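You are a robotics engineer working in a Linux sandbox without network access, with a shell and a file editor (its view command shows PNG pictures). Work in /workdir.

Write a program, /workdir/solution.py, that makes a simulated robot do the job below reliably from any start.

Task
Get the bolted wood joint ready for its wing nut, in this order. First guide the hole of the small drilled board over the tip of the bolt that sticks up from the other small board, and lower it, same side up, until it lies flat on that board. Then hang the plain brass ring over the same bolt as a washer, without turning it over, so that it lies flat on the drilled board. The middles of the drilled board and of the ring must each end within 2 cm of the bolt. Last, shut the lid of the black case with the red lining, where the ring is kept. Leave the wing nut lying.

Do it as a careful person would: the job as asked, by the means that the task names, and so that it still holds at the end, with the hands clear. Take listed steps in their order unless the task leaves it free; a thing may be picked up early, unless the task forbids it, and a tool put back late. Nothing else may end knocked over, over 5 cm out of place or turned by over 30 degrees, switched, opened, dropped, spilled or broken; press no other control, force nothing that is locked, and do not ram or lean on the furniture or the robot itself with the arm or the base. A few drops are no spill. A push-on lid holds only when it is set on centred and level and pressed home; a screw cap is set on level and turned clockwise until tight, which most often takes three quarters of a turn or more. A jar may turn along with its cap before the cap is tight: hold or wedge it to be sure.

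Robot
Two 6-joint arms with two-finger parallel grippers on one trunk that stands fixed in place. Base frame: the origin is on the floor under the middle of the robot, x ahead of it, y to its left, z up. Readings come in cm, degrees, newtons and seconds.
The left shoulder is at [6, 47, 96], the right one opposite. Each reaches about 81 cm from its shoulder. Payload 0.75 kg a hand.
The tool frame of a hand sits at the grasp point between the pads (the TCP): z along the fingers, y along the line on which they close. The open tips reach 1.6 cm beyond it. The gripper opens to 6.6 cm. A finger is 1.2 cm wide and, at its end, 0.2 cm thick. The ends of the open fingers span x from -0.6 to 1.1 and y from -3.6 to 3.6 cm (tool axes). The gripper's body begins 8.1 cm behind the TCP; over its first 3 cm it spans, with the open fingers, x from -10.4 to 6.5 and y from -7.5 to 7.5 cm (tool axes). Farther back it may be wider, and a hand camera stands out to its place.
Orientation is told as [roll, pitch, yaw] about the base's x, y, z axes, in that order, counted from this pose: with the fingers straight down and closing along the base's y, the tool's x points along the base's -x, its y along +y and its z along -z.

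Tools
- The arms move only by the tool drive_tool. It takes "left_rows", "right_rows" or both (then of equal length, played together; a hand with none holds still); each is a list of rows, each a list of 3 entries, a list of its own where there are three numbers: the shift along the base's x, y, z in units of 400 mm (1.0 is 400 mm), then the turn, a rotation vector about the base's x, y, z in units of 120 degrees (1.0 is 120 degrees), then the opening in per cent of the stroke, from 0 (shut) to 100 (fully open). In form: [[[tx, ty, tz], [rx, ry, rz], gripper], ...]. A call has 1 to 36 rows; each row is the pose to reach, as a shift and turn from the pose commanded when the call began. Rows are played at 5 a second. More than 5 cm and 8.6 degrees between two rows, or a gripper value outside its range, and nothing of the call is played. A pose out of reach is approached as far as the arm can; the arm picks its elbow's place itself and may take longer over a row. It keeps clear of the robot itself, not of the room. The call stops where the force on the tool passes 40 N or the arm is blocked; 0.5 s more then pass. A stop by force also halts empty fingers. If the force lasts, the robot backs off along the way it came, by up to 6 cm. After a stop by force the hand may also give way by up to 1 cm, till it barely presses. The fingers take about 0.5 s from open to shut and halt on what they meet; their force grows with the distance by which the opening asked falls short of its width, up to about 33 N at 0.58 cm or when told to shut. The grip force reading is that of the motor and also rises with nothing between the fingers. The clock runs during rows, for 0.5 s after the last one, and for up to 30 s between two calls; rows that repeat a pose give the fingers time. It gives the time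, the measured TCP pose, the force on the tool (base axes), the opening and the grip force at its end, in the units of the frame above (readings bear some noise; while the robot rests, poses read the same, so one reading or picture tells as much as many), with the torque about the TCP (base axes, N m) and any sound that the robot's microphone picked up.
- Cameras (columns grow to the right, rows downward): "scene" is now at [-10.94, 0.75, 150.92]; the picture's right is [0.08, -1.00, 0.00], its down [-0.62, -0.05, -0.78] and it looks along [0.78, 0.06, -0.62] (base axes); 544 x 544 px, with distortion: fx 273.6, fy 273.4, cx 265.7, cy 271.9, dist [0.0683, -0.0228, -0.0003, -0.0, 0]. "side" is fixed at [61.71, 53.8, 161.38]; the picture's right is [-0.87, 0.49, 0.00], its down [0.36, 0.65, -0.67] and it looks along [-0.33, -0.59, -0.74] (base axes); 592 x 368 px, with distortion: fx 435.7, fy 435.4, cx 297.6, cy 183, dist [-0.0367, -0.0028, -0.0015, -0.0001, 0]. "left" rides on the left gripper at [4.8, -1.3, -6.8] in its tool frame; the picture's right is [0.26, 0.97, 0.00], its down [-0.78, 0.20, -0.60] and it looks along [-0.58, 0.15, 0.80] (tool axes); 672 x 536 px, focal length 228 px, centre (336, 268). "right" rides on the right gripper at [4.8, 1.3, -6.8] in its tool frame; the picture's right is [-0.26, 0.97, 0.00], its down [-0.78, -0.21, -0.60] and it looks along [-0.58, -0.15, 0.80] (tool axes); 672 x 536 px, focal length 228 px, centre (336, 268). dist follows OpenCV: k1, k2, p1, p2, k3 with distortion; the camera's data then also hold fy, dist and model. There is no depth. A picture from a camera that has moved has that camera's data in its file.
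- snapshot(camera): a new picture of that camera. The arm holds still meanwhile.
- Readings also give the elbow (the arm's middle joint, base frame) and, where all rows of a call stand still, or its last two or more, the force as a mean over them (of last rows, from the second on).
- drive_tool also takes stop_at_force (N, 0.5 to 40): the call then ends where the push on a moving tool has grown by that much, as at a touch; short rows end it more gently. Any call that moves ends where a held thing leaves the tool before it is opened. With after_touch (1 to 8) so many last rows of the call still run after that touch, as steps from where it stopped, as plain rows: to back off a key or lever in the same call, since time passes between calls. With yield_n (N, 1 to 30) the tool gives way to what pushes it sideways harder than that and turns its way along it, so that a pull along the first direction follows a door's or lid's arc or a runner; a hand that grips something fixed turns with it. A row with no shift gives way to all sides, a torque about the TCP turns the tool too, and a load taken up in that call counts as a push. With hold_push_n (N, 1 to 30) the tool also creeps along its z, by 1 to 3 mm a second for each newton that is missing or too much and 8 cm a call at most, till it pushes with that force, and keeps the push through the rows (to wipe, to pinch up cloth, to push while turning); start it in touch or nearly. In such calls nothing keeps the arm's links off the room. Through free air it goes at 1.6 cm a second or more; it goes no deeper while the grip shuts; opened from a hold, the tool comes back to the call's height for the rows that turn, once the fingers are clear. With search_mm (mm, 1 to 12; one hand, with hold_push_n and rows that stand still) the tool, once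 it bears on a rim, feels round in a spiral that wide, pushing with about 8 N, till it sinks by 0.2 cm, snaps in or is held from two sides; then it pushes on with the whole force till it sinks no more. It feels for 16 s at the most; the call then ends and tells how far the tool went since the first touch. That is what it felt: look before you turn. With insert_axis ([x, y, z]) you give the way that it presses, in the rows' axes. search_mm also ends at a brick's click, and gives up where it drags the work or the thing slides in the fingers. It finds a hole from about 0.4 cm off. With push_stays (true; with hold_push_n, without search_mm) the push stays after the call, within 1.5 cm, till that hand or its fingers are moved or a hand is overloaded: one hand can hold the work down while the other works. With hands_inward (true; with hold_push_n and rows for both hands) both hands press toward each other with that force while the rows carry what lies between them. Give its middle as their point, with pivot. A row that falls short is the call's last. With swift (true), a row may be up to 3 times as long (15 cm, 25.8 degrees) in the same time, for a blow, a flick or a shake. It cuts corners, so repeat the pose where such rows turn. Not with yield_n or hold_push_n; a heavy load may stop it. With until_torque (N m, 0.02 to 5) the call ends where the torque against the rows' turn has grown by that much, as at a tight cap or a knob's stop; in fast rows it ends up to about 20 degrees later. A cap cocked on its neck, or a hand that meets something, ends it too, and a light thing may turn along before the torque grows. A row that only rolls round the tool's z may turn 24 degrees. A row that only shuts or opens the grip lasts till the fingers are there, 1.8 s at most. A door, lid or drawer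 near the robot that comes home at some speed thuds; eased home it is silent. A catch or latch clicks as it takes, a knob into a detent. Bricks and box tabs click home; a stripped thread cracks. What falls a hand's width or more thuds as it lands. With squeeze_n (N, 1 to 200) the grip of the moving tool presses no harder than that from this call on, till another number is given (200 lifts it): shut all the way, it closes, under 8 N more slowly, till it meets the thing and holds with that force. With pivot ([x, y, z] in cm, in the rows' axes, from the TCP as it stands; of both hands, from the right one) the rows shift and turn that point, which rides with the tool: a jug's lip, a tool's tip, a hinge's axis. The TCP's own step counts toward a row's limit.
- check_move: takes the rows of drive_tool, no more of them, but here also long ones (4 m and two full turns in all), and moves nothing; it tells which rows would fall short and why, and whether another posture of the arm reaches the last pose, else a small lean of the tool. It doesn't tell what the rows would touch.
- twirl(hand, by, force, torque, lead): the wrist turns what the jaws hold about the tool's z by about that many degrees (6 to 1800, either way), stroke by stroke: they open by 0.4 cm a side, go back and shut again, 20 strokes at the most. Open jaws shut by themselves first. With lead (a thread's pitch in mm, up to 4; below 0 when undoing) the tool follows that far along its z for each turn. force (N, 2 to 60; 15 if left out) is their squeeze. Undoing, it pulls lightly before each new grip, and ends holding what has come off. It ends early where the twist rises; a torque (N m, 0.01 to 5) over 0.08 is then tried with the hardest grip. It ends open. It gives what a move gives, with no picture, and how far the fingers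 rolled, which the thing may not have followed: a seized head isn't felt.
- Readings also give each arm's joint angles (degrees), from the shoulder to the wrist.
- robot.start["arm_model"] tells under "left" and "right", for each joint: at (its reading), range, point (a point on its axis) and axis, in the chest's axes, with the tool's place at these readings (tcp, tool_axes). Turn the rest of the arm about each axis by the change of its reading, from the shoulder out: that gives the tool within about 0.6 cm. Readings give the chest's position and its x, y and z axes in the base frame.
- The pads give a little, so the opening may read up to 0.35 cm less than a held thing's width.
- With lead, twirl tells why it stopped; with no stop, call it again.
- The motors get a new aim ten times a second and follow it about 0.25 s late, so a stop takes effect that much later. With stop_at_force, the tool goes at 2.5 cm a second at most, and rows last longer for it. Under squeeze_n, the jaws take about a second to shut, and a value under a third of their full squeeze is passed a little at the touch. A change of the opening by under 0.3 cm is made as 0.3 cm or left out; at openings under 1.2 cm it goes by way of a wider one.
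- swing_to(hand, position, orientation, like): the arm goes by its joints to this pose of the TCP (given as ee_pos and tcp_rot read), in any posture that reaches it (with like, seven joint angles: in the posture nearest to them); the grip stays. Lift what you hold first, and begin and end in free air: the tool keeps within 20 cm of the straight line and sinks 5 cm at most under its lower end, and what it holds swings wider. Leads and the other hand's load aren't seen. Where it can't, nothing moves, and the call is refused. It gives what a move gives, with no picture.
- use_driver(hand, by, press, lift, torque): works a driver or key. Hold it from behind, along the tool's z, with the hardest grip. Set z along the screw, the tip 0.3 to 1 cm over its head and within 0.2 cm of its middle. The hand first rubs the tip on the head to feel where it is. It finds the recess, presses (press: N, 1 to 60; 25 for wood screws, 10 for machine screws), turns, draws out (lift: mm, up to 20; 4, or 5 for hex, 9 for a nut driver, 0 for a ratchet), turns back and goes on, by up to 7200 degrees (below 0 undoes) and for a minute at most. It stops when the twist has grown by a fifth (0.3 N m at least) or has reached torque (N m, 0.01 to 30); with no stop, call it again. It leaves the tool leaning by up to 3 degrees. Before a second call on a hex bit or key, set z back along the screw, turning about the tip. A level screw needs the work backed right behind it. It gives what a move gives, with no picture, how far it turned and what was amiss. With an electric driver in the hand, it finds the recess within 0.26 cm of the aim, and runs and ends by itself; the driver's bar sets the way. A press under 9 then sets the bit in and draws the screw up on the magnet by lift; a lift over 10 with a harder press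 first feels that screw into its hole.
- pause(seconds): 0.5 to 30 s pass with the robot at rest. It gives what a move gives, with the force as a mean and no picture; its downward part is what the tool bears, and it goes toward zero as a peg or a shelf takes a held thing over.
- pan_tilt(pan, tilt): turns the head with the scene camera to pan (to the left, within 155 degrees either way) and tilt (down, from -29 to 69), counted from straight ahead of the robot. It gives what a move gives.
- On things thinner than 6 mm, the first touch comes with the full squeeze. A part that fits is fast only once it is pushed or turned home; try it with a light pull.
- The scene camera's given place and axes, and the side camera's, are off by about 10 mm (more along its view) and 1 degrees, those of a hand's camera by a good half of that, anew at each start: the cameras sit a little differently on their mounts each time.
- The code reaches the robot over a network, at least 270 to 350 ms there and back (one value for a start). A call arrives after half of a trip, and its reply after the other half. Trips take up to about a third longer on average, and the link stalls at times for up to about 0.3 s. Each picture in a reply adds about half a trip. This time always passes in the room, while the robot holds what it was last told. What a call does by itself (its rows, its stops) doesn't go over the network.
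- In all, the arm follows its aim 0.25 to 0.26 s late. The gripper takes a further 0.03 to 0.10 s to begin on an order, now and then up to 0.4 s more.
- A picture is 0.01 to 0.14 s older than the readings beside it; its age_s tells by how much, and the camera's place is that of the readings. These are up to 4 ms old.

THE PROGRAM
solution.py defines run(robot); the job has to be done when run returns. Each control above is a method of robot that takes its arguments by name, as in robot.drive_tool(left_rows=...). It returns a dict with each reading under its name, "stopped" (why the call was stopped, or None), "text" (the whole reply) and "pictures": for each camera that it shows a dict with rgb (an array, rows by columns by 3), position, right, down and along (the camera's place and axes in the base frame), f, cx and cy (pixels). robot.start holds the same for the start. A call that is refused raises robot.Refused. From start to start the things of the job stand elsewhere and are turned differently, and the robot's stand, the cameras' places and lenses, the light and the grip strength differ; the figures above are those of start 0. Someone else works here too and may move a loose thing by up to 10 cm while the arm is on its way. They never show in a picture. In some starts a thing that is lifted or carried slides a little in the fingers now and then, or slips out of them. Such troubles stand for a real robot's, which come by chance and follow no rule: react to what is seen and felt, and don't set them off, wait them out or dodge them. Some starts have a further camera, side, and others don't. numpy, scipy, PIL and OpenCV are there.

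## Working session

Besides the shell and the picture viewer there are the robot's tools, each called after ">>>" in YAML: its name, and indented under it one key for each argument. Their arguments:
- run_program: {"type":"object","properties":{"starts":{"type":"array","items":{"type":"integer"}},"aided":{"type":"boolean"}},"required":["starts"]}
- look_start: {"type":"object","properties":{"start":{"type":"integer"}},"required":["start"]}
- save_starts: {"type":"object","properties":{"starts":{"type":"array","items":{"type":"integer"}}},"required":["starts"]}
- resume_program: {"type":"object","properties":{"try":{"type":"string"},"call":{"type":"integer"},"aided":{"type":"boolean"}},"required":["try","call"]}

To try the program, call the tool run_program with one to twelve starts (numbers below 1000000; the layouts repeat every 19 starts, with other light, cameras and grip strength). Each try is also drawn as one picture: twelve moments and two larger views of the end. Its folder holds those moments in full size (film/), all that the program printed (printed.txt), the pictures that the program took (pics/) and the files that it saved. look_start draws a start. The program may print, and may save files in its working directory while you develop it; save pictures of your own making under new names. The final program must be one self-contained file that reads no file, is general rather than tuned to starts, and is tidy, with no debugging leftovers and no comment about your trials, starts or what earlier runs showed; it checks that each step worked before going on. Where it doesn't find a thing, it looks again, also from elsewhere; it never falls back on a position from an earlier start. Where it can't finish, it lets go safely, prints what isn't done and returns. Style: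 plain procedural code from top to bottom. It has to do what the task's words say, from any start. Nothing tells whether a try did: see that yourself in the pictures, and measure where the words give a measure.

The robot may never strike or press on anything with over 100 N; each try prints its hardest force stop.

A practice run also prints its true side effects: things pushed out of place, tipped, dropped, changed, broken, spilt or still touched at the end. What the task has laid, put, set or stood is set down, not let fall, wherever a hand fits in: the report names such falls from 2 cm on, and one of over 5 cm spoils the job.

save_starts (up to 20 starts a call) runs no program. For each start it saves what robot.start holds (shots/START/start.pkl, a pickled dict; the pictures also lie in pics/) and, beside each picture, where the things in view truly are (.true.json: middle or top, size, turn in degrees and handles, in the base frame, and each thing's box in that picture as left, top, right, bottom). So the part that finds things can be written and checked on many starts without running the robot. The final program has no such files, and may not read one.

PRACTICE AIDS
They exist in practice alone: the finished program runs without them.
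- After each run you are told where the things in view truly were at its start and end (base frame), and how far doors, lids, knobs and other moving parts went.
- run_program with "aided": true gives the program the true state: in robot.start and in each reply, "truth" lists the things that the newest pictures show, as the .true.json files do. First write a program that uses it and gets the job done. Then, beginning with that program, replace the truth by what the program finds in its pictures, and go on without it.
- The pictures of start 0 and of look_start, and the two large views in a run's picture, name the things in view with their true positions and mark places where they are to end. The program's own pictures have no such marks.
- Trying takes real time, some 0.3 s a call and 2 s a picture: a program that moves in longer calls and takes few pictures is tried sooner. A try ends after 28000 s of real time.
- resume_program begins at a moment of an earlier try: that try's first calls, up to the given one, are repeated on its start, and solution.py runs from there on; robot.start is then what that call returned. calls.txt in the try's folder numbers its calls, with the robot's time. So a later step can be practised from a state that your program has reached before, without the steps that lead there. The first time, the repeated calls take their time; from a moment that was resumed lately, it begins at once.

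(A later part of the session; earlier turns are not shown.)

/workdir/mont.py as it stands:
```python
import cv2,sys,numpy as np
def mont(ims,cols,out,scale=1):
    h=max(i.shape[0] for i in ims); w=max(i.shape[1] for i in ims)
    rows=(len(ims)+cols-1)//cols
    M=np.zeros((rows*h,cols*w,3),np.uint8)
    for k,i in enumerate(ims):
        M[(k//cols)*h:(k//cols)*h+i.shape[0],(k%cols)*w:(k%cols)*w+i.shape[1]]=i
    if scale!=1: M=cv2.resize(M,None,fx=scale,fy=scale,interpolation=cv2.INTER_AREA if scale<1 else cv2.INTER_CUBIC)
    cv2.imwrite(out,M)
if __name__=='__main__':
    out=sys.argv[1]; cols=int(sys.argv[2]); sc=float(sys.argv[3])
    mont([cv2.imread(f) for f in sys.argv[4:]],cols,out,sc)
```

```bash
cd /workdir; cat dev/p2_vision.py
```

```text
# ---------------------------------------------------------------- pictures

def pose(at, axes):
    return SimpleNamespace(at=np.array(at, float), axes=np.array(axes, float))


def relative(thing, frame):
    return pose((thing.at - frame.at) @ frame.axes, frame.axes.T @ thing.axes)


def attached(thing, frame):
    return pose(frame.at + frame.axes @ thing.at, frame.axes @ thing.axes)


def camera_pose(picture):
    axes = np.transpose([picture["right"], picture["down"], picture["along"]])
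    return pose(picture["position"], Rotation.from_matrix(axes).as_matrix())


def snapshot(arm):
    return arm.robot.snapshot(camera=arm.name)["pictures"][arm.name]


def look(arm):
    return make_view(arm, snapshot(arm))


def hide(view, points):
    """Marks what lies behind the hull of these points as not in view."""
    hull = cv2.convexHull(project(view, points).round().astype(np.int32))
    cv2.fillConvexPoly(view.open, hull, np.nan)
    cv2.polylines(view.open, [hull], True, np.nan, 5)


def make_view(arm, picture):
    """A hand camera's picture with its corrected pose, the hand's pose and the colour maps."""
    given = camera_pose(picture)
    tool = given.axes @ arm.eye.axes.T
    hand = pose(given.at - tool @ arm.eye.at, arm.skew @ tool)
    view = attached(arm.lens, hand)
    view.picture, view.hand = picture, hand
    view.f, view.centre = picture["f"], np.array([picture["cx"], picture["cy"]]) - 0.5
    view.rgb = np.asarray(picture["rgb"], np.float32)
    red, green, blue = np.moveaxis(cv2.GaussianBlur(view.rgb, (0, 0), 1.0) + 3, -1, 0)
    view.wood = (red > 55) & (green > 0.48 * red) & (green < 0.88 * red) & (blue < 0.76 * green) & (blue > 0.3 * green)
    view.lining = (red > 25) & (green < 0.5 * red) & (green > 0.2 * red) & (blue > 0.75 * green)
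    gold = np.log(green / red) + 0.5 * np.log(green / blue)
    view.gold = np.clip(gold - (np.median(gold[view.wood]) if view.wood.any() else -0.1), -0.1, 0.4) * (red > 40)
    view.yellow = np.clip(np.log(green / blue), 0, 0.6)
    view.crimson = np.maximum(view.rgb @ np.float32([1, -2, 1]), 0) + 8
    view.pale = np.maximum(view.rgb @ np.float32([-0.42, 1, 0.2]), 0) + 4
    view.steel = blue / (red + 15)
    view.open = np.ones(red.shape, np.float32)
    for side in (-1, 1):
        hide(view, hand.at + finger_corners(side, arm.opening, 7.0) @ hand.axes.T)
    return view


def project(view, points):
    seen = (points - view.at) @ view.axes
    return view.f * seen[..., :2] / np.maximum(seen[..., 2:], 0.1) + view.centre


def on_plane(view, pixels, height):
    flat = (np.asarray(pixels, float) - view.centre) / view.f
    rays = flat @ view.axes[:, :2].T + view.axes[:, 2]
    return view.at + rays * (height - view.at[2]) / np.minimum(rays[..., 2:], -1e-3)


def sample(image, pixels):
    """Picture values at pixels; not a number outside the picture."""
    grid = pixels.astype(np.float32).reshape(len(pixels), -1, 2)
    values = cv2.remap(np.asarray(image, np.float32), grid, None, cv2.INTER_LINEAR, borderValue=(np.nan,) * 3)
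    return values.reshape(pixels.shape[:-1] + image.shape[2:])


def from_above(view, image, middle, heading, size, cell):
    """The picture as a square map of the level plane through middle, its columns running along heading."""
    steps = np.arange(-size / 2, size / 2 + cell / 2, cell)
    places = middle + steps[None, :, None] * level(heading) + steps[:, None, None] * level(heading + 90)
    return sample(image, project(view, places)), places


# ---------------------------------------------------------------- outlines

def straight(start, end, outward, count):
    """An edge as rows of a point, half a step along the edge and the outward direction."""
    start, half = np.array(start, float), (np.array(end, float) - start) / (2 * count)
    return np.array([[start + (2 * i + 1) * half, half, outward] for i in range(count)])


def circle(radius, height, count):
    out = np.array([level(angle) for angle in np.arange(count) * 360 / count])
    return np.stack([radius * out + height * UP, np.cross(UP, out) * radius * 2 / count, out], 1)


def rectangle(long, wide):
    """The two long edges and the two ends."""
    a, b = long / 2, wide / 2
    return ([straight([0.4 - a, s * b, 0], [a - 0.4, s * b, 0], [0, s, 0], 12) for s in (-1, 1)]
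            + [straight([s * a, 0.4 - b, 0], [s * a, b - 0.4, 0], [s, 0, 0], 6) for s in (-1, 1)])


def finger_corners(side, opening, back):
    """Tool coordinates of a fingertip's upper and lower corner and of its two outline edges farther back."""
    upper, lower = np.array([0.76, side * opening / 2, 1.6]), np.array([-0.26, side * opening / 2, 1.6])
    return np.array([upper + back * np.array([0.206, side * 0.435, -1]), upper, lower,
                     lower + back * np.array([-0.335, side * 0.087, -1])])


def find_edges(view, image, inside, outline, reach):
    """Where the image falls off across an outline: pixels, normals, and which of them are found and in view."""
    pixels = project(view, outline[:, 0])
    along = project(view, outline[:, 0] + outline[:, 1]) - pixels
    across = along[:, ::-1] * [-1, 1] / np.maximum(length(along), 1e-6)[:, None]
    across *= np.sign(np.sum((project(view, outline[:, 0] + 0.1 * outline[:, 2]) - pixels) * across, 1))[:, None]
    offsets = np.arange(-reach - 3.5, reach + 3.6, 0.5)
    lines = pixels[:, None] + offsets[:, None] * across[:, None]
    profile = sample(image, lines[:, :, None] + np.linspace(-1, 1, 7)[:, None] * along[:, None, None]).mean(2)
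    fall = np.nan_to_num(-6 * gaussian_filter1d(profile, 1.8, order=1, truncate=3))
    allowed = sample(inside, lines - 2.5 * across[:, None]) > 0.5
    best = (fall * allowed * np.exp(-0.5 * (offsets / reach) ** 2))[:, 7:-7].argmax(1) + 7
    rows = np.arange(len(pixels))
    before, peak, after = (fall[rows, best + k] for k in (-1, 0, 1))
    shift = offsets[best] + 0.25 * np.clip((before - after) / np.minimum(before - 2 * peak + after, -1e-6), -2, 2)
    found = allowed[rows, best] & (peak > 0.07 * np.nan_to_num(profile[rows, best - 4]))
    shown = np.isfinite(profile[:, len(offsets) // 2 - 5:len(offsets) // 2 + 6]).all(1)
    return pixels + shift[:, None] * across, across, found & shown, shown


def fit(view, guess, parts, give, reaches=(8, 5, 3, 2)):
    """Moves a pose, within give (cm and degrees, in its own axes), till each part's outline lies on edges of its image."""
    def placed(x):
        return attached(pose(x[:3], turn(x[3:])), guess)

    def misfit(x, points, pixels, across):
        thing = placed(x)
        return np.r_[np.sum((project(view, thing.at + points @ thing.axes.T) - pixels) * across, 1), 0.5 * x / give]

    x = np.zeros(6)
    for reach in reaches:
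        thing, columns = placed(x), []
        for number, (image, inside, outline) in enumerate(parts):
            world = outline @ thing.axes.T + [thing.at, 0 * UP, 0 * UP]
            columns.append((outline[:, 0], *find_edges(view, image, inside, world, reach), [number] * len(outline)))
        points, pixels, across, found, shown, part = (np.concatenate(column) for column in zip(*columns))
        for _ in range(4):
            error = misfit(x, points, pixels, across)
            slope = np.transpose([misfit(x + step, points, pixels, across) - error for step in 1e-4 * np.eye(6)]) / 1e-4
            weight = np.r_[found / (1 + (error[:-6] / (0.25 * reach)) ** 2), np.ones(6)]
            x = x - np.linalg.solve(slope.T * weight @ slope, slope.T @ (weight * error))
    thing = placed(x)
    agrees = found & (np.abs(misfit(x, points, pixels, across)[:-6]) < 1.3)
    thing.shown = np.bincount(part, shown) / np.bincount(part)
    thing.match = np.bincount(part, agrees) / np.maximum(np.bincount(part, shown), 1)
    thing.dbg = pixels, agrees, found  # DEV
    return thing


def find_lens(arm, views):
    """Measures how the camera really sits on the hand from the outlines of the open fingers."""
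    view = views[-1]
    red = np.max([cv2.GaussianBlur(each.rgb[..., 0], (0, 0), 0.6) for each in views], 0)
    dark = 280 - red
    edges = []
    for side in (-1, 1):
        a, b, c, d = finger_corners(side, arm.opening, 3.0)
        edges += [straight(a, b, [1, 0, 0.5], 9), straight(b, c, [0, -side, 0], 4), straight(c, d, [0, -side, 0], 9)]
    outline = np.vstack(edges)
    steps = np.arange(-2.4, 2.41, 0.15)
    shifts = np.stack(np.meshgrid(steps, steps, steps[::2]), -1).reshape(-1, 1, 3)
    within, beyond = (sample(dark, project(view, view.hand.at + (shifts + points) @ view.hand.axes.T))
                      for points in (outline[:, 0] - 0.17 * outline[:, 2], outline[:, 0] + 0.17 * outline[:, 2]))
    best = shifts[np.nan_to_num(np.clip(within - beyond, -40, 40)).sum(1).argmax(), 0]
    hand = fit(view, pose(view.hand.at + view.hand.axes @ best, view.hand.axes), [(dark, red < 95, outline)],
               [1, 1, 1, 0.3, 0.3, 0.3])
    arm.lens = relative(view, hand)
    return hand


def track_grain(first, second, height):
    """Pixels of the same spots of wood grain in two views."""
    middle = np.r_[on_plane(first, first.centre - [0, 90], height)[:2], height]
    cell, maps, masks = (first.at[2] - height) / first.f, [], []
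    for view in (first, second):
        grey = np.log(view.rgb.sum(2) + 10)
        grain = np.dstack([grey - cv2.GaussianBlur(grey, (0, 0), 4), view.wood, view.open])
        flat, places = from_above(view, grain, middle, 0, 400 * cell, cell)
        maps.append(np.clip(128 + 900 * np.nan_to_num(flat[..., 0]), 0, 255).astype(np.uint8))
        masks.append(cv2.erode(np.uint8(flat[..., 1] * flat[..., 2] > 0.5), np.ones((17, 17))))
    spots = cv2.goodFeaturesToTrack(maps[0], 400, 0.01, 8, mask=masks[0] & masks[1], blockSize=9)
    if spots is None:
        return np.zeros((2, 0, 2))
    moved = cv2.calcOpticalFlowPyrLK(maps[0], maps[1], spots, None, winSize=(19, 19), maxLevel=2)[0]
    back = cv2.calcOpticalFlowPyrLK(maps[1], maps[0], moved, None, winSize=(19, 19), maxLevel=2)[0]
    sure = length(back - spots)[:, 0] < 0.4
    return np.array([project(view, places[0, 0] + cell * np.c_[each[sure, 0], np.zeros(sure.sum())])
                     for view, each in ((first, spots), (second, moved))])


def find_skew(arm, views):
    """Measures how the hand is really turned, and the bench's height, from how the grain shifts between views."""
    pairs = [(a, b, *track_grain(a, b, arm.bench)) for a, b in zip(views, views[1:] + views[:1])]

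    def misfit(x):
        errors = [0.2 * x[:4], x[4:] * np.tile([8, 8, 8, 3, 3, 3], len(pairs))]
        for (a, b, here, there), wobble in zip(pairs, x[4:].reshape(-1, 6)):
            a = SimpleNamespace(at=a.at, axes=turn(x[:3]) @ a.axes, f=a.f, centre=a.centre)
            b = SimpleNamespace(at=b.at + wobble[:3], axes=turn(x[:3] + wobble[3:]) @ b.axes, f=b.f, centre=b.centre)
            errors.append((project(b, on_plane(a, here, arm.bench + x[3])) - there).ravel())
        return np.concatenate(errors)

    x = np.zeros(4 + 6 * len(pairs))
    for scale in (6.0, 2.0, 0.7, 0.3):
        x = least_squares(misfit, x, loss="cauchy", f_scale=scale, max_nfev=25).x
    arm.skew, arm.bench = turn(x[:3]) @ arm.skew, arm.bench + x[3]
    arm.R = turn(x[:3]) @ arm.R
    return np.sum(np.abs(misfit(x)[len(x):]) < 0.5) // 2, len(misfit(x)) // 2
```

```bash
cd /workdir; cat dev/p3_things.py
```

```text
# ---------------------------------------------------------------- the things of the job

DRILLED_LENGTH, BOLTED_LENGTH, BOARD_WIDTH, BOARD_THICKNESS = 14.0, 16.0, 5.0, 1.9
HOLE_RADIUS, BOLT_RADIUS, BOLT_HEIGHT = 0.5, 0.4, 4.3
RING_RADIUS, RING_BORE, RING_THICKNESS = 2.53, 1.75, 0.8
CASE_LENGTH, CASE_WIDTH, CASE_HEIGHT = 19.8, 14.8, 5.0   # measured over the lining
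LID_LENGTH, LID_DEPTH, LID_OPEN = 15.4, 2.3, 104.0
LYING = [1.5, 1.5, 1.0, 0.7, 0.7, 5]   # how far the first guess of a level thing's pose may be off


def board_guesses(view, long, height):
    """The poses at which a pale wooden rectangle stands out best on the level plane at this height."""
    cell = 0.25
    a, b = round(long / 2 / cell), round(BOARD_WIDTH / 2 / cell)
    middle = np.r_[on_plane(view, view.centre - [0, 90], height)[:2], height]
    size = np.clip(2.6 * (view.at[2] - height), 2.5 * long, 64)
    maps = np.dstack([np.log(cv2.GaussianBlur(view.pale, (0, 0), 0.8)), view.wood]) * view.open[..., None]
    found = []
    for heading in range(0, 180, 4):
        flat, places = from_above(view, maps, middle, heading, size, cell)
        score = -1.5 * cv2.blur(np.nan_to_num(1 - flat[..., 1]), (2 * a - 3, 2 * b - 3))
        for axis, reach, box, weight in ((0, b, (2 * a, 1), 0.3), (1, a, (1, 2 * b), 0.2)):
            for side in (-1, 1):
                within, beyond = np.roll(flat, side, axis), np.roll(flat, -2 * side, axis)
                step = np.nan_to_num(np.clip((within[..., 0] - beyond[..., 0]) / 0.25, -1, 1) * within[..., 1])
                score += weight * np.roll(cv2.blur(step, box), -side * reach, axis)
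        peaks = (score == cv2.dilate(score, np.ones((9, 9)))) & (score > 0.3)
        found += [(value, heading, place) for value, place in zip(score[peaks], places[peaks])]
    guesses = []
    for _, heading, place in sorted(found, key=lambda each: -each[0]):
        if all(length(place - other.at) > 1.2 for other in guesses):
            guesses.append(pose(place, turn(UP * heading)))
    return guesses[:5]


def find_mark(view, near, bolt):
    """The spot near a place where a grey bolt of this height, or else a dark hole, stands out most, and by how much."""
    spots = near + np.mgrid[-2.5:2.55:0.1, -2.5:2.55:0.1, 0:1].reshape(3, -1).T
    image = (np.minimum(view.steel, 0.8) if bolt else -np.log(view.rgb[..., 0] + 10)) * view.open

    def mean(points):
        return sample(image, project(view, spots[:, None] + np.vstack(points))).mean(1)

    if bolt:
        toward = level(bearing(view.at - near))
        aside, shank = np.cross(UP, toward), np.linspace(0, bolt, 7)[:, None] * UP
        flanks = [mean([shank + side * aside, 0.7 * toward, shank[-1] - 0.7 * toward]) for side in (-0.7, 0.7)]
        contrast = mean([shank - 0.2 * aside, shank + 0.2 * aside, 0.25 * toward, shank[-1] - 0.25 * toward]) - np.max(flanks, 0)
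    else:
        contrast = mean(circle(0.25, 0, 8)[:, 0]) - mean(circle(0.8, 0, 8)[:, 0])
    contrast = np.nan_to_num(contrast)
    return spots[contrast.argmax()], contrast.max()


def fit_board(view, guess, long, give=LYING, hole=False):
    """Fits the edges of a board's top, and on request its hole."""
    parts = [(view.pale * view.open, view.wood, edge) for edge in rectangle(long, BOARD_WIDTH)]
    if hole:
        dark = (300 - view.rgb[..., 0]) * view.open
        parts.append((dark, dark > 0, circle(HOLE_RADIUS, 0, 12)))
    near = length(guess.at - view.at) < 13
    return fit(view, guess, parts, give, (14, 8, 5, 3, 2) if near else (7, 5, 3, 2))


def agreement(board):
    return board.match[:4] @ board.shown[:4] / max(board.shown[:4].sum(), 1)


def find_board(view, long, bolt, height, last=None):
    """The board near its last pose, or else anywhere in the view, its top at this height; None if it is not seen."""
    def candidates():
        if last is not None:
            yield pose(last.at, turn(UP * bearing(last.axes[:, 0])))
        yield from board_guesses(view, long, height)

    for guess in candidates():
        guess.at, contrast = find_mark(view, guess.at, bolt)
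        if contrast < (0.06 if bolt else 1.0):
            continue
        board = fit_board(view, guess, long, hole=not bolt)
        board.bolt, board.mark = bolt, guess.at
        log("    board", long, bolt, board.at, round(board.at[2] - height, 2), board.match, board.shown, float(contrast))  # DEV
        in_view = board.shown[:2].max() > 0.6 and board.shown[2:4].max() > 0.6
        lost_edges = np.sum((board.match[:4] < 0.4) & (board.shown[:4] > 0.4))
        if in_view and agreement(board) > 0.72 and lost_edges <= (0 if bolt else 1) and abs(board.at[2] - height) < 1.1:
            return board
    return None


def find_tip(view, board, gap):
    """How far the bolt's tip, a dark disc seen through the held board, lies aside of the hole; None if it is not seen."""
    local = SimpleNamespace(f=view.f, centre=view.centre, **vars(relative(view, board)))
    pixels = project(view, board.at).round() + np.mgrid[-24:25, -24:25].reshape(2, -1).T
    pixels = pixels[length(on_plane(local, pixels, 0)) < HOLE_RADIUS + 0.1]
    top, bottom, below = (on_plane(local, pixels, -depth)[:, :2] for depth in (0, BOARD_THICKNESS, BOARD_THICKNESS + gap))
    shade = np.sqrt(np.nan_to_num(sample(view.rgb[..., 0], pixels)) + 1)

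    def explain(x):
        hole = expit((HOLE_RADIUS - length(top - x[:2])) / 0.02)
        through = hole * expit((HOLE_RADIUS - length(bottom - x[:2])) / 0.025)
        tip = through * expit((BOLT_RADIUS - length(below - x[:2] - x[2:])) / 0.025)
        regions = np.c_[1 - hole, hole - through, through - tip, tip]
        shades = np.linalg.solve(regions.T @ regions + 0.01 * np.eye(4), regions.T @ shade)
        return (regions @ shades - shade) / shade.mean(), shades, tip.sum()

    def cost(x):
        error, shades, area = explain(x)
        return error @ error if shades[3] < shades[2] and area > 8 else np.inf

    steps = np.arange(-0.9, 0.91, 0.075)
    x = min((np.array([0, 0, a, b]) for a in steps for b in steps), key=cost)
    x = least_squares(lambda x: np.r_[explain(x)[0], 10 * x[:2]], x, x_scale=0.05, max_nfev=20).x
    _, (face, _, wood, tip), area = explain(x)
    log("    tip", x, face ** 2, wood ** 2, tip ** 2, area)  # DEV
    return board.axes @ np.r_[x[2:], -gap] * [1, 1, 0] if tip < 0.52 * face and tip < 0.72 * wood and area > 12 else None


def ring_guess(view, height):
    """The pose at which a golden ring stands out best on the level plane at this height."""
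    cell = 0.15
    middle = np.r_[on_plane(view, view.centre - [0, 90], height)[:2], height]
    flat, places = from_above(view, view.gold * view.open, middle, 0, np.clip(2.6 * (view.at[2] - height), 24, 64), cell)
    flat = np.clip(np.nan_to_num(flat), 0, 0.2)
    radius = length(np.mgrid[-25:26, -25:26].T * cell)
    bands = [(radius > low) & (radius < high) for low, high in ((RING_BORE + 0.1, RING_RADIUS - 0.1), (0.9, 1.5), (2.9, 3.5))]
    score = cv2.filter2D(flat, -1, sum(weight * band / band.sum() for weight, band in zip((1, -0.6, -0.6), bands)))
    return pose(places.reshape(-1, 3)[score.argmax()], np.eye(3))


def fit_ring(view, guess, give=(1.5, 1.5, 1, 0.7, 0.7, 0.01)):
    gold = (np.clip(view.gold, -0.03, 0.15) + 0.2) * view.open
    return fit(view, guess, [(gold, view.yellow > 0.3, circle(RING_RADIUS, 0, 42))], give)


def find_ring(view, heights, last=None):
    """The ring near its last pose, or else anywhere at one of these heights; None if it is not seen."""
    guesses = ([] if last is None else [last]) + [ring_guess(view, height) for height in heights]
    rings = [fit_ring(view, guess) for guess in guesses]
    log("    ring", [(r.at, round(float(r.match[0]), 2), round(float(r.shown[0]), 2)) for r in rings])  # DEV
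    ring = max(rings, key=lambda each: each.match[0] * (each.shown[0] > 0.6))
    return ring if ring.match[0] > 0.55 and ring.shown[0] > 0.6 else None


def lining_seen(view, height):
    """The middle of the dark red in view, laid on the level plane at this height; None if there is little of it."""
    places = on_plane(view, np.argwhere(cv2.erode(np.uint8(view.lining), np.ones((3, 3))))[:, ::-1], height)
    places = places[length(places - view.at) < 60]
    return np.median(places, 0) if len(places) > 800 else None


def case_guesses(view, height):
    """Poses of the case's rim that share a corner with a patch of lining."""
    mask = cv2.morphologyEx(cv2.medianBlur(np.uint8(view.lining), 3), cv2.MORPH_CLOSE, np.ones((3, 3)))
    guesses = []
    for contour in sorted(cv2.findContours(mask, cv2.RETR_EXTERNAL, cv2.CHAIN_APPROX_SIMPLE)[0], key=cv2.contourArea)[-2:]:
        patch = on_plane(view, cv2.convexHull(contour)[:, 0], height)
        sides = np.roll(patch, 1, 0) - patch
        for side in sides[np.argsort(-length(sides))[:3]]:
            for axes in (turn(UP * bearing(side)), turn(UP * (bearing(side) + 90))):
                low, high = (patch @ axes).min(0), (patch @ axes).max(0)
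                spare = [CASE_LENGTH, CASE_WIDTH, 0] - (high - low)
                for corner in ([1, 1, 0], [1, -1, 0], [-1, 1, 0], [-1, -1, 0]):
                    at = axes @ ((low + high + spare * corner) / 2)
                    known = any(length(at - each.at) < 0.8 and abs(each.axes[:, 0] @ axes[:, 0]) > 0.995 for each in guesses)
                    if -2.5 < spare.min() and spare.max() < 8 and not known:
                        guesses.append(pose(at, axes))
    return guesses


def find_case(view, height, last=None):
    """The rim of the open case near its last pose, or else anywhere in the view; None if it is not seen."""
    crimson = view.crimson * view.open
    outline = np.vstack(rectangle(CASE_LENGTH, CASE_WIDTH))
    for guess in ([] if last is None else [last]) + case_guesses(view, height):
        case = fit(view, guess, [(crimson, crimson > 25, outline)], [1.5, 1.5, 1.5, 3, 3, 5], (10, 6, 3, 2))
        log("    case", case.at, np.array(case.match), np.array(case.shown))  # DEV
        if case.match[0] > 0.9 and case.shown[0] > 0.6:
            return case
    return None


def stands_open(view, case):
    """Whether the lining shows within the case's rim."""
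    spots = np.mgrid[-9:9.1:0.5, -6.5:6.6:0.5, 0:1].reshape(3, -1).T
    return np.nan_to_num(sample(view.lining, project(view, case.at + spots @ case.axes.T))).mean() > 0.15
```

```bash
cd /workdir; cat dev/p4_task.py
```

```text
# ---------------------------------------------------------------- looking round and handling

LEAN = 30.0   # with this lean the hand's camera looks straight down past the fingertips
OVERHEAD = attitude(0, LEAN, 180)
LOOKOUTS = [(38, 14), (44, 16), (42, 20), (36, 26), (36, 5), (48, 26), (46, 6), (30, 16)]


def set_up(left, right, scene):
    """Clears the view, turns the left hand's camera to the top, measures how it sits and looks for the boards."""
    travel(right, [22, -30, 116], attitude(0, 0))
    travel(left, [34, 14, 110], attitude(0, 10, 90))
    travel(left, [36, 12, 105], OVERHEAD)
    left.eye = left.lens = relative(camera_pose(snapshot(left)), pose(left.p, left.R))
    pictures = []
    for spot in LOOKOUTS[:3]:
        travel(left, [*spot, left.bench + 20], OVERHEAD)
        pictures.append(snapshot(left))
    find_lens(left, [make_view(left, picture) for picture in pictures])
    for _ in range(2):
        n = find_skew(left, [make_view(left, picture) for picture in pictures])
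    log("skew", n, turn_between(np.eye(3), left.skew), left.bench, left.lens.at)  # DEV
    for picture in pictures[::-1]:
        view = make_view(left, picture)
        scene.drilled = scene.drilled or see_drilled(left, view)
        scene.bolted = scene.bolted or see_bolted(left, view)


def search(arm, find, name):
    """Looks for a thing from where the hand is, then from each lookout."""
    thing = find(look(arm))
    for spot in LOOKOUTS:
        if thing is not None:
            return thing
        rise(arm, arm.bench + 20)
        travel(arm, [*spot, arm.bench + 20], OVERHEAD)
        thing = find(look(arm))
    if thing is None:
        raise Trouble(f"{name} was not found")
    return thing


def least_heading(arm, p):
    """The heading farthest to the right that the wrist allows at p with the camera on top."""
    return bearing(p - arm.shoulder) + 12


def stretched(arm, p):
    """Tool axes with which the arm reaches far out to p."""
    lean = np.degrees(np.arcsin(np.clip((length((p - arm.shoulder)[:2]) - ARM_LENGTH + 1.2) / HAND_LENGTH, 0, 0.8)))
    return attitude(least_heading(arm, p), max(LEAN, lean), 180)


def close_in(arm, thing, grasp, follow, heights):
    """Comes down on a thing by stages, looking after each, and starts over where it has been moved."""
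    stage = 0
    for _ in range(20):
        aim = grasp(thing)
        travel(arm, aim.at + heights[stage] * UP, aim.axes, step=2.0 if heights[stage] > 3 else 0.8)
        before, thing = thing, follow(look(arm), thing)
        if thing is None:
            break
        off = grasp(thing).at + heights[stage] * UP - arm.p
        log("  close", heights[stage], thing.at, np.degrees(thing.axes[:2, 2]), off)  # DEV
        if length(thing.at - before.at) > 1.5:
            rise(arm, aim.at[2] + heights[0])
            stage = 0
        elif stage < len(heights) - 1:
            stage += length(off[:2]) < 0.4 + 0.3 * heights[stage + 1]
        elif np.abs(off).max() < 0.22:
            return thing
    raise Trouble("the hand could not close in")


def take(arm, at, width):
    """Shuts the fingers on a level thing of this width and notes how it sits in the hand."""
    arm.origin = pose(arm.p, arm.R)
    grip(arm, 0)
    log("  grip", arm.opening)  # DEV
    if abs(arm.opening - width) > 0.4:
        raise Trouble("the grasp missed")
    across = -arm.origin.axes[:, 1]
    ahead = level(bearing(across) - 90)
    arm.held = relative(pose(at, np.c_[ahead, across, np.cross(ahead, across)]), arm.origin)
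    arm.held.at[1] = 0.0


def check_hold(arm):
    if arm.opening < 3:
        raise Trouble("the thing slipped out of the fingers")


def carry(arm, at, heading, step=2.0):
    """Brings the held thing, level, to a place and heading."""
    check_hold(arm)
    R = turn(UP * heading) @ arm.held.axes.T
    travel(arm, at - R @ arm.held.at, R, step)
    check_hold(arm)


def sink(arm, at, heading, step):
    """Lets the held thing down toward a place; tells by how much it stays above it."""
    R = turn(UP * heading) @ arm.held.axes.T
    go(arm, at - R @ arm.held.at, R, step, rest=1)
    check_hold(arm)
    return (arm.p + arm.R @ arm.held.at - at)[2]


def set_down(arm, at, heading):
    """Lowers the held thing till it bears lightly at this place, and lets go of it."""
    for _ in range(3):
        above = sink(arm, at - 0.4 * UP, heading, 0.4) - 0.4
        log("  lower", above, dev_offset())  # DEV
        if above < 0.6:
            look(arm)  # DEV
            return release(arm)
    raise Trouble("the thing did not go down")


def release(arm):
    """Opens the fingers a little, lifts them off the thing and rises clear."""
    grip(arm, min(100, 100 * (arm.opening + 1.6) / STROKE))
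    arm.held = None
    rise(arm, arm.p[2] + 2.5, step=0.6)
    arm.grip = 100
    rise(arm, arm.bench + 14)


def let_go(arm):
    """Sets what the hand holds back where it was taken, opens the fingers and rises clear."""
    if arm.held is not None and arm.opening > 3:
        height = max(arm.bench + 10, arm.origin.at[2] + 3)
        go(arm, within_reach(arm, np.r_[arm.p[:2], height], arm.R), step=1.0)
        go(arm, np.r_[arm.origin.at[:2], height], arm.origin.axes)
        go(arm, arm.origin.at, arm.origin.axes, step=0.8)
    release(arm)


def achieve(step, is_done, arm, scene):
    """Does a step till it is seen to be done; after trouble it lets go and begins again, a few times."""
    reason = "it did not come right"
    for _ in range(6):
        try:
            step(arm, scene)
        except Trouble as trouble:
            log("TROUBLE", trouble, arm.reply["t"], arm.p, arm.opening, arm.heard, truth("drilled board"), truth("brass ring"))  # DEV
            look(scene.left)  # DEV
            reason = trouble
            let_go(arm)
        if is_done(arm, scene):
            return
    raise Trouble(reason)


# ---------------------------------------------------------------- the drilled board

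def see_drilled(arm, view, last=None):
    return find_board(view, DRILLED_LENGTH, 0, arm.bench + BOARD_THICKNESS, last)


def see_bolted(arm, view, last=None):
    return find_board(view, BOLTED_LENGTH, BOLT_HEIGHT, arm.bench + BOARD_THICKNESS, last)


def see_joint(arm, view, last=None):
    return find_board(view, DRILLED_LENGTH, BOLT_HEIGHT - BOARD_THICKNESS, arm.bench + 2 * BOARD_THICKNESS, last)


def see_held_board(arm):
    """Looks, follows the board's slides in the fingers and masks it; gives the view and the board."""
    view = look(arm)
    board = fit_board(view, attached(arm.held, view.hand), DRILLED_LENGTH, [1, 0.1, 1, 0.1, 3, 0.1], hole=True)
    log("    held", relative(board, view.hand).at, np.degrees(board.axes[:2, 2]), np.array(board.match))  # DEV
    if agreement(board) > 0.55:
        arm.held = relative(board, view.hand)
    board = attached(arm.held, view.hand)
    corners = np.array([[a * DRILLED_LENGTH / 2, b * BOARD_WIDTH / 2, 0] for a in (-1, 1) for b in (-1, 1)])
    hide(view, board.at + corners @ board.axes.T)
    return view, board


def take_board(arm, board):
    """Grasps the drilled board across its middle, the camera over the hole."""
    def grasp(board):
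        least = least_heading(arm, board.at)
        heading = max(least, (bearing(board.axes[:, 0]) - least + 25) % 180 + least - 25)
        ahead = np.clip((OVERHEAD @ arm.lens.at)[0], 0.2, 0.9)
        return pose(board.at - ahead * level(heading), attitude(heading, LEAN, 180))

    board = close_in(arm, board, grasp, lambda view, last: see_drilled(arm, view, last), (11, 5, 2.2, 0))
    arm.bench = board.at[2] - BOARD_THICKNESS
    take(arm, board.at, BOARD_WIDTH)
    see_held_board(arm)


def clear_heading(arm, view, bolted):
    """The heading at which the drilled board has most room beyond the bolt."""
    least = least_heading(arm, bolted.at)
    clutter = (~view.wood | (view.gold > 0.12)) * view.open
    spots = np.array([[a, b, 0] for a in np.arange(4, 8.6, 0.25) for b in np.arange(-3.75, 3.8, 0.25)])

    def crowding(heading):
        covered = np.nan_to_num(sample(clutter, project(view, bolted.at + spots @ turn(UP * heading).T)))
        return covered.mean() + 0.001 * abs(heading - least - 15)

    return min(least + np.arange(0, 90, 5), key=crowding)


def sight_bolt(arm, scene, height):
    """Finds the bolt from beside it, where the held board does not hide it; gives a heading for that board."""
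    beside = np.array([-2, 13])
    spots = [arm.origin.at[:2] + shift for shift in ((0, 0), (0, -6), (6, -3), (0, 6), (6, -10), (0, -12))]
    if scene.bolted is not None:
        spots.insert(0, scene.bolted.at[:2] + beside)
    for _ in range(10):
        spot = np.r_[spots[0], height]
        spots = spots[1:] + spots[:1]
        carry(arm, spot, max(-10, least_heading(arm, spot)))
        view, _ = see_held_board(arm)
        before, found = scene.bolted, see_bolted(arm, view, scene.bolted)
        if found is not None:
            scene.bolted = found
            if before is not None and length(found.at - before.at) < 3:
                return clear_heading(arm, view, found)
            spots.insert(0, found.at[:2] + beside)
    raise Trouble("the bolt was not found")


def hover(arm, tip, gap, heading):
    """Holds the hole this far over the tip's supposed place; gives the tip as seen through it and how far off it is."""
    carry(arm, tip + (BOARD_THICKNESS + gap) * UP, heading, step=2.0 if gap > 1.2 else 0.5)
    view, board = see_held_board(arm)
    mouth = board.at - BOARD_THICKNESS * board.axes[:, 2]
    aside = find_tip(view, board, max(mouth[2] - tip[2], 0))
    log("  hover", gap, mouth - tip, aside, dev_offset())  # DEV
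    return (None, None) if aside is None else (np.r_[(mouth + aside)[:2], tip[2]], length(aside))


def thread(arm, guess, heading):
    """Lines the hole up with the bolt's tip and sinks it on; gives the tip's place, or None if it is not there."""
    for shift in [0 * UP] + [0.8 * level(heading + angle) for angle in (90, 180, 270, 0)]:
        tip, _ = hover(arm, guess + shift, 1.5, heading)
        if tip is not None:
            break
    for _ in range(25):
        if tip is not None:
            tip, off = hover(arm, tip, 0.8, heading)
        if tip is None:
            return None
        if off < 0.15 and all(sink(arm, tip + (BOARD_THICKNESS - depth) * UP, heading, 0.25) < 0.45 for depth in (0.7, 1.5)):
            return tip
    raise Trouble("the hole did not go over the bolt")


def mount_board(arm, scene):
    """Puts the drilled board over the bolt."""
    take_board(arm, scene.drilled or search(arm, lambda view: see_drilled(arm, view), "the drilled board"))
    top = arm.bench + BOARD_THICKNESS
    height = top + BOLT_HEIGHT + BOARD_THICKNESS + 1.6
    rise(arm, height)
    for _ in range(4):
        heading = sight_bolt(arm, scene, height)
        log("bolt", scene.bolted.at, scene.bolted.mark, heading)  # DEV
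        tip = thread(arm, np.r_[scene.bolted.mark[:2], top + BOLT_HEIGHT], heading)
        if tip is not None:
            scene.joint = pose(np.r_[tip[:2], top + BOARD_THICKNESS], turn(UP * heading))
            return set_down(arm, scene.joint.at, heading)
        rise(arm, height)
    raise Trouble("the bolt did not show through the hole")


def step_back(arm, joint):
    """Takes the empty hand to where it sees the joint and its bolt at a slant."""
    heading = least_heading(arm, joint.at) + 10
    travel(arm, joint.at - 5 * level(heading) + 9 * UP, attitude(heading, LEAN, 180))


def board_is_on(arm, scene):
    """Finds the drilled board; tells whether, seen from close by, it lies on the other one with the bolt through it."""
    for _ in range(3):
        if scene.joint is not None:
            step_back(arm, scene.joint)
        board = search(arm, lambda view: see_drilled(arm, view) or see_joint(arm, view, scene.joint), "the drilled board")
        scene.drilled, scene.joint = (None, board) if board.bolt else (board, None)
        if not board.bolt or length(board.at - arm.p) < 13:
            return bool(board.bolt)
    return False


# ---------------------------------------------------------------- the ring

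def sight_case(arm):
    """Finds the open case and leaves the hand over its near corner; gives the case and the view."""
    height = arm.bench + CASE_HEIGHT
    rise(arm, arm.bench + 18)
    red = search(arm, lambda view: lining_seen(view, height), "the case")
    for back, up in ((13, 13), (13, 13), (17, 15), (11, 17)):
        spot = red - back * level(least_heading(arm, red) + 4) + up * UP
        R = stretched(arm, spot + 7 * level(least_heading(arm, red)))
        travel(arm, within_reach(arm, spot, R), R)
        view = look(arm)
        case = find_case(view, height)
        if case is not None:
            return case, view
        again = lining_seen(view, height)
        red = red if again is None else again
    raise Trouble("the case was not found")


def take_ring(arm, ring):
    """Grasps the ring across its outside with the fingertips."""
    def grasp(ring):
        R = stretched(arm, ring.at)
        return pose(ring.at - 0.13 * level(least_heading(arm, ring.at)) - 0.35 * UP - R @ finger_corners(0, 0, 0)[2], R)

    ring = close_in(arm, ring, grasp, lambda view, last: find_ring(view, [last.at[2]], last), (4.5, 1.8, 0))
    log("  ring true", truth("brass ring") and ring.at - truth("brass ring")["centre"], arm.bench - 80)  # DEV
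    take(arm, ring.at, 2 * RING_RADIUS)


def hang_ring(arm, scene):
    """Takes the ring and lays it round the bolt."""
    scene.case, view = sight_case(arm)
    ring = find_ring(view, [scene.case.at[2] + RING_THICKNESS / 2])
    if ring is None:
        ring = search(arm, lambda view: find_ring(view, arm.bench + RING_THICKNESS / 2 + np.array([0, 1.9, 3.8, 5])), "the ring")
    take_ring(arm, ring)
    rise(arm, max(arm.p[2] + 3, arm.bench + 9), step=0.8)
    heading = least_heading(arm, scene.joint.at) + 5
    carry(arm, scene.joint.at - 4.5 * level(heading) + 5 * UP, heading)
    view = look(arm)
    ring = fit_ring(view, attached(arm.held, view.hand), [1, 0.1, 1, 0.1, 3, 0.01])
    log("  held ring", relative(ring, view.hand).at - arm.held.at, np.degrees(ring.axes[:2, 2]), ring.match)  # DEV
    if ring.match[0] > 0.6:
        arm.held.at = relative(ring, view.hand).at
    joint = see_joint(arm, view, scene.joint)
    if joint is None:
        raise Trouble("the joint is not where it was")
    scene.joint = joint
    carry(arm, joint.at + 4 * UP, heading)
    set_down(arm, joint.at + RING_THICKNESS / 2 * UP, heading)


def ring_is_on(arm, scene):
    """Tells whether the ring lies flat on the drilled board, round the bolt."""
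    if not board_is_on(arm, scene):
        raise Trouble("the drilled board has come off the bolt")
    place = pose(scene.joint.at + RING_THICKNESS / 2 * UP, np.eye(3))
    ring = find_ring(look(arm), [place.at[2]], place)
    log("  ring laid", ring and ring.at - place.at)  # DEV
    return ring is not None and length((ring.at - place.at)[:2]) < RING_BORE and abs(ring.at[2] - place.at[2]) < 0.9


# ---------------------------------------------------------------- the lid

def watch_case(arm, case):
    """Takes the hand to the side of the case, out of the other hand's way, and looks at it."""
    rise(arm, arm.bench + 18)
    travel(arm, np.r_[case.at[:2] + [-8, 30], arm.bench + 20], attitude(-28, 45, 180))
    return look(arm)


def on_lid(case, angle, along, out):
    """A point of the lid, opened by this angle: so far along from the hinge and so far out from its rim."""
    back = level(bearing(case.axes[:, 1] * np.sign(case.axes[:, 1] @ case.at)))
    aside = np.cross(UP, back)
    return case.at + LID_LENGTH / 2 * back + aside + turn(aside * angle) @ (out * UP - along * back)


def ease_down(arm, case):
    """Takes the lid's edge between the open fingers, tips it with the far one and lets it down on the near one."""
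    hinge = on_lid(case, 0, 0, 0)
    back = hinge - on_lid(case, 0, 1, 0)
    aside = np.cross(UP, back)
    down = attitude(bearing(hinge + 8 * back - arm.shoulder), 33)[:, 2]
    far = np.cross(down, aside) / length(np.cross(down, aside))
    R = np.c_[np.cross(down, far), -far, down]
    start = on_lid(case, LID_OPEN, LID_LENGTH, LID_DEPTH) + 2 * back - 2 * UP - 1.6 * down - STROKE / 2 * far
    rise(arm, hinge[2] + 20)
    travel(arm, hinge - 20 * back + 4 * aside + 27 * UP, R)
    travel(arm, start + 7 * UP, R)
    travel(arm, start, R, step=1.0)
    for angle in (95, 82, 70):
        go(arm, on_lid(case, angle, LID_LENGTH, LID_DEPTH) + 1.2 * down - STROKE / 2 * far, R, step=1.0)
    for angle in (45, 30, 15):
        go(arm, on_lid(case, angle, LID_LENGTH, 0) + 0.4 * down + STROKE / 2 * far, R, step=1.0)
    go(arm, arm.p - 3.5 * back - 0.5 * UP, R, step=0.4)
    travel(arm, arm.p + 4 * UP)


def press_home(arm, case):
    """Presses on the lid's front with shut fingers, harder and harder, till its catch clicks."""
    arm.grip = 0
    R = attitude(bearing(case.at - arm.shoulder), 10)
    travel(arm, on_lid(case, 0, LID_LENGTH - 1.8, LID_DEPTH + 2.5) - 1.6 * R[:, 2], R)
    for shift in [1.5] + [0.6] * 18:
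        if "click" in arm.heard or not push(arm, -shift * UP):
            break
        log("  press", arm.p, arm.reply["right_wrist_force"], arm.heard)  # DEV
    push(arm, 14 * UP, 12)


def shut_lid(arm, scene):
    """Shuts the lid with this hand while the left one watches."""
    view = watch_case(scene.left, scene.case)
    log("  open", stands_open(view, scene.case))  # DEV
    if not scene.lowered or stands_open(view, scene.case):
        case = find_case(view, scene.case.at[2], scene.case)
        log("case again", case and case.at - scene.case.at)  # DEV
        if case is None or length(case.at - scene.case.at) > 1.5:
            scene.case, _ = sight_case(scene.left)
            watch_case(scene.left, scene.case)
        arm.grip = 100
        ease_down(arm, scene.case)
        scene.lowered = True
        if stands_open(look(scene.left), scene.case):
            raise Trouble("the lid did not come down")
    press_home(arm, scene.case)


def lid_is_shut(arm, scene):
    return "click" in arm.heard and not stands_open(look(scene.left), scene.case)


def run(robot):
    dev_start(robot)  # DEV
    left, right = make_arm(robot, "left"), make_arm(robot, "right")
    scene = SimpleNamespace(left=left, drilled=None, bolted=None, joint=None, case=None, lowered=False)
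    steps = [("the drilled board is not on the bolt", mount_board, board_is_on, left),
             ("the ring is not on the bolt", hang_ring, ring_is_on, left),
             ("the lid is not shut", shut_lid, lid_is_shut, right)]
    try:
        set_up(left, right, scene)
        while steps:
            achieve(*steps[0][1:], scene)
            steps.pop(0)
    except (Trouble, robot.Refused) as trouble:
        print(f"Not done: {'; '.join(step[0] for step in steps)} ({trouble}).")
    finally:  # DEV
        dump(robot)  # DEV
```

```bash
cd /workdir; cat dev/dbg.py; cat dev/tr.sh dev/lg.sh; cat dev/show.py; cat dev/off.py; ls runs | tail -30; ls runs/014_start28
```

```text
import pickle, time, sys
PICS = []
MOVES = []
LOG = None
np.set_printoptions(precision=2, suppress=True, linewidth=220, legacy='1.25')
def log(*a):
    print(*[round(x, 2) if isinstance(x, float) else x for x in a], file=LOG, flush=True)
def dev_start(robot):
    global LOG
    LOG = open('log.txt', 'w')
def snapshot(arm):
    r = arm.robot.snapshot(camera=arm.name)
    f = sys._getframe(1)
    while f.f_code.co_name in ('look', 'see_held_board'): f = f.f_back
    p = dict(r['pictures'][arm.name]); p['cam'] = arm.name; p['tag'] = f.f_code.co_name
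    p['read'] = {k: v for k, v in r.items() if k != 'pictures'}
    p['last'] = {k: v for k, v in arm.reply.items() if k != 'pictures'}
    p['state'] = {k: getattr(arm, k) for k in ('skew', 'bench', 'lens', 'eye', 'held') if hasattr(arm, k)}
    q = dict(p); q['rgb'] = cv2.imencode('.png', np.asarray(p['rgb']), [cv2.IMWRITE_PNG_COMPRESSION, 1])[1]
    PICS.append(q)
    log(f"  [pic {len(PICS) - 1} {p['tag']}] t={arm.reply['t']}")
    return p
def truth(name):
    for p in PICS[::-1]:
        for t in p['read'].get('truth', []):
            if t['name'] == name:
                return t
def dev_offset():
    a, b = truth('drilled board'), truth('board with bolt')
    return a and b and ('true', np.array(b['centre']) - a['centre'] + [0, 0, 4.05], a['tilt'])
def dump(robot):
    start = dict(robot.start); start['pictures'] = {k: {a: b for a, b in v.items() if a != 'rgb'} for k, v in start.get('pictures', {}).items()}
    pickle.dump(dict(pics=PICS, start=start, moves=MOVES), open('data.pkl', 'wb'))
    del PICS[:], MOVES[:]
#!/bin/bash
cd /workdir/runs
for d in $1_start*; do echo "$d hov $(grep -c '^  hover' $d/log.txt) none $(grep '^  hover' $d/log.txt | grep -c None) close $(grep -c '^  close' $d/log.txt) bolt $(grep -c '^bolt' $d/log.txt) press $(grep -c '^  press' $d/log.txt) $(grep '^skew' $d/log.txt | cut -d')' -f2 | cut -d']' -f1)]"; ../dev/lg.sh $d TROUBLE 900 | sed -E "s/the left hand was stopped: //; s/; the commanded pose is now the measured one//; s/\(the readings are from after the stop\)//; s/'(name|size|box|handles|kind)': ('[^']*'|\[[^]]*\]),? ?//g; s/'//g" | cut -c1-260; done
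#!/bin/bash
# lg.sh run [pattern]
awk '/\[pic/{p=$2; next} {print p, $0}' /workdir/runs/$1/log.txt | grep -E "${2:-.}" | cut -c1-${3:-150}
import pickle,sys,cv2,numpy as np
sys.path.insert(0,'/workdir')
from mont import mont
# show.py out cols scale run:idx,idx run:tag
out,cols,sc=sys.argv[1],int(sys.argv[2]),float(sys.argv[3])
ims=[]
for a in sys.argv[4:]:
    run,sel=a.split(':')
    D=pickle.load(open(f'/workdir/runs/{run}/data.pkl','rb'))['pics']
    for s in sel.split(','):
        idx=range(len(D)) if s=='all' else [int(s)%len(D)] if s.lstrip('-').isdigit() else range(*map(int,s.split('..'))) if '..' in s else [i for i,p in enumerate(D) if p['tag']==s]
        for i in idx:
            if i>=len(D): continue
            im=D[i]['rgb']; im=np.ascontiguousarray((cv2.imdecode(im,1) if im.ndim<3 else im)[...,::-1])
            cv2.putText(im,f"{run[4:]} {i} {D[i]['tag']}",(5,22),0,.7,(0,255,0),2)
            ims.append(im)
mont(ims,cols,out,sc)
"""offline helpers"""
import pickle,sys,glob,cv2,numpy as np,types
sys.path[:0]=['/workdir','/workdir/dev']
from mont import mont
np.set_printoptions(precision=2,suppress=True,linewidth=220)
S=types.ModuleType('S')
exec(compile(''.join(open(f).read() for f in sorted(glob.glob('/workdir/dev/p[0-9]_*.py'))),'sol','exec'),S.__dict__)
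S.log=lambda *a:None
def load(run):
    D=pickle.load(open(f'/workdir/runs/{run}/data.pkl','rb')); st=D['start']
    if 'pictures' not in st:
        st['pictures']=pickle.load(open(f"/workdir/shots/{run.split('start')[1]}/start.pkl",'rb'))['pictures']
    arm=S.make_arm(types.SimpleNamespace(start=st),'left')
    arm.eye=arm.lens=S.relative(S.camera_pose(st['pictures']['left']),S.pose(arm.p,arm.R))
    return arm,[p for p in D['pics'] if p['cam']=='left']
def view(arm,p):
    arm.opening=p['last']['left_opening']
    for k,v in p.get('state',{}).items(): setattr(arm,k,v)
    if p['rgb'].ndim<3: p=dict(p,rgb=cv2.imdecode(p['rgb'],1))
    return S.make_view(arm,p)
def truth(p,n):
    t=[t for t in p['read'].get('truth',[]) if t['name']==n]
    return (np.array(t[0]['centre']),t[0]['yaw']) if t else (None,None)
def draw(v,things,box=None,k=1,txt='',gamma=1):
    im=(255*(v.rgb[...,::-1]/255)**gamma).astype(np.uint8); x0=y0=0
    if box is not None:
        x0,y0,w,h=[int(a) for a in box]; im=cv2.warpAffine(im,np.float32([[1,0,-x0],[0,1,-y0]]),(w,h))
    im=cv2.resize(im,None,fx=k,fy=k,interpolation=cv2.INTER_CUBIC)
    for t in things:
        if t is None: continue
        for q,a,f in zip(*t.dbg):
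            if np.all(np.abs(q)<5000): cv2.circle(im,tuple((((q-[x0,y0]+.5)*k-.5)*16).round().astype(int)),20,(0,255,0) if a else (0,255,255) if f else (0,0,255),-1,cv2.LINE_AA,4)
    cv2.putText(im,txt,(4,16),0,.5,(255,255,255),1)
    return im
RUNS=[r.split('/')[-1] for r in sorted(glob.glob('/workdir/runs/00[35]_*'))]
011_start1
011_start2
011_start4
012_start0
012_start1
012_start3
013_start10
013_start11
013_start12
013_start13
013_start14
013_start16
013_start18
013_start2
013_start3
013_start4
013_start5
013_start6
014_start12
014_start13
014_start16
014_start19
014_start20
014_start26
014_start27
014_start28
014_start33
014_start34
014_start36
014_start52
calls.txt
data.pkl
film
film.png
log.txt
pics
printed.txt
solution.py
```

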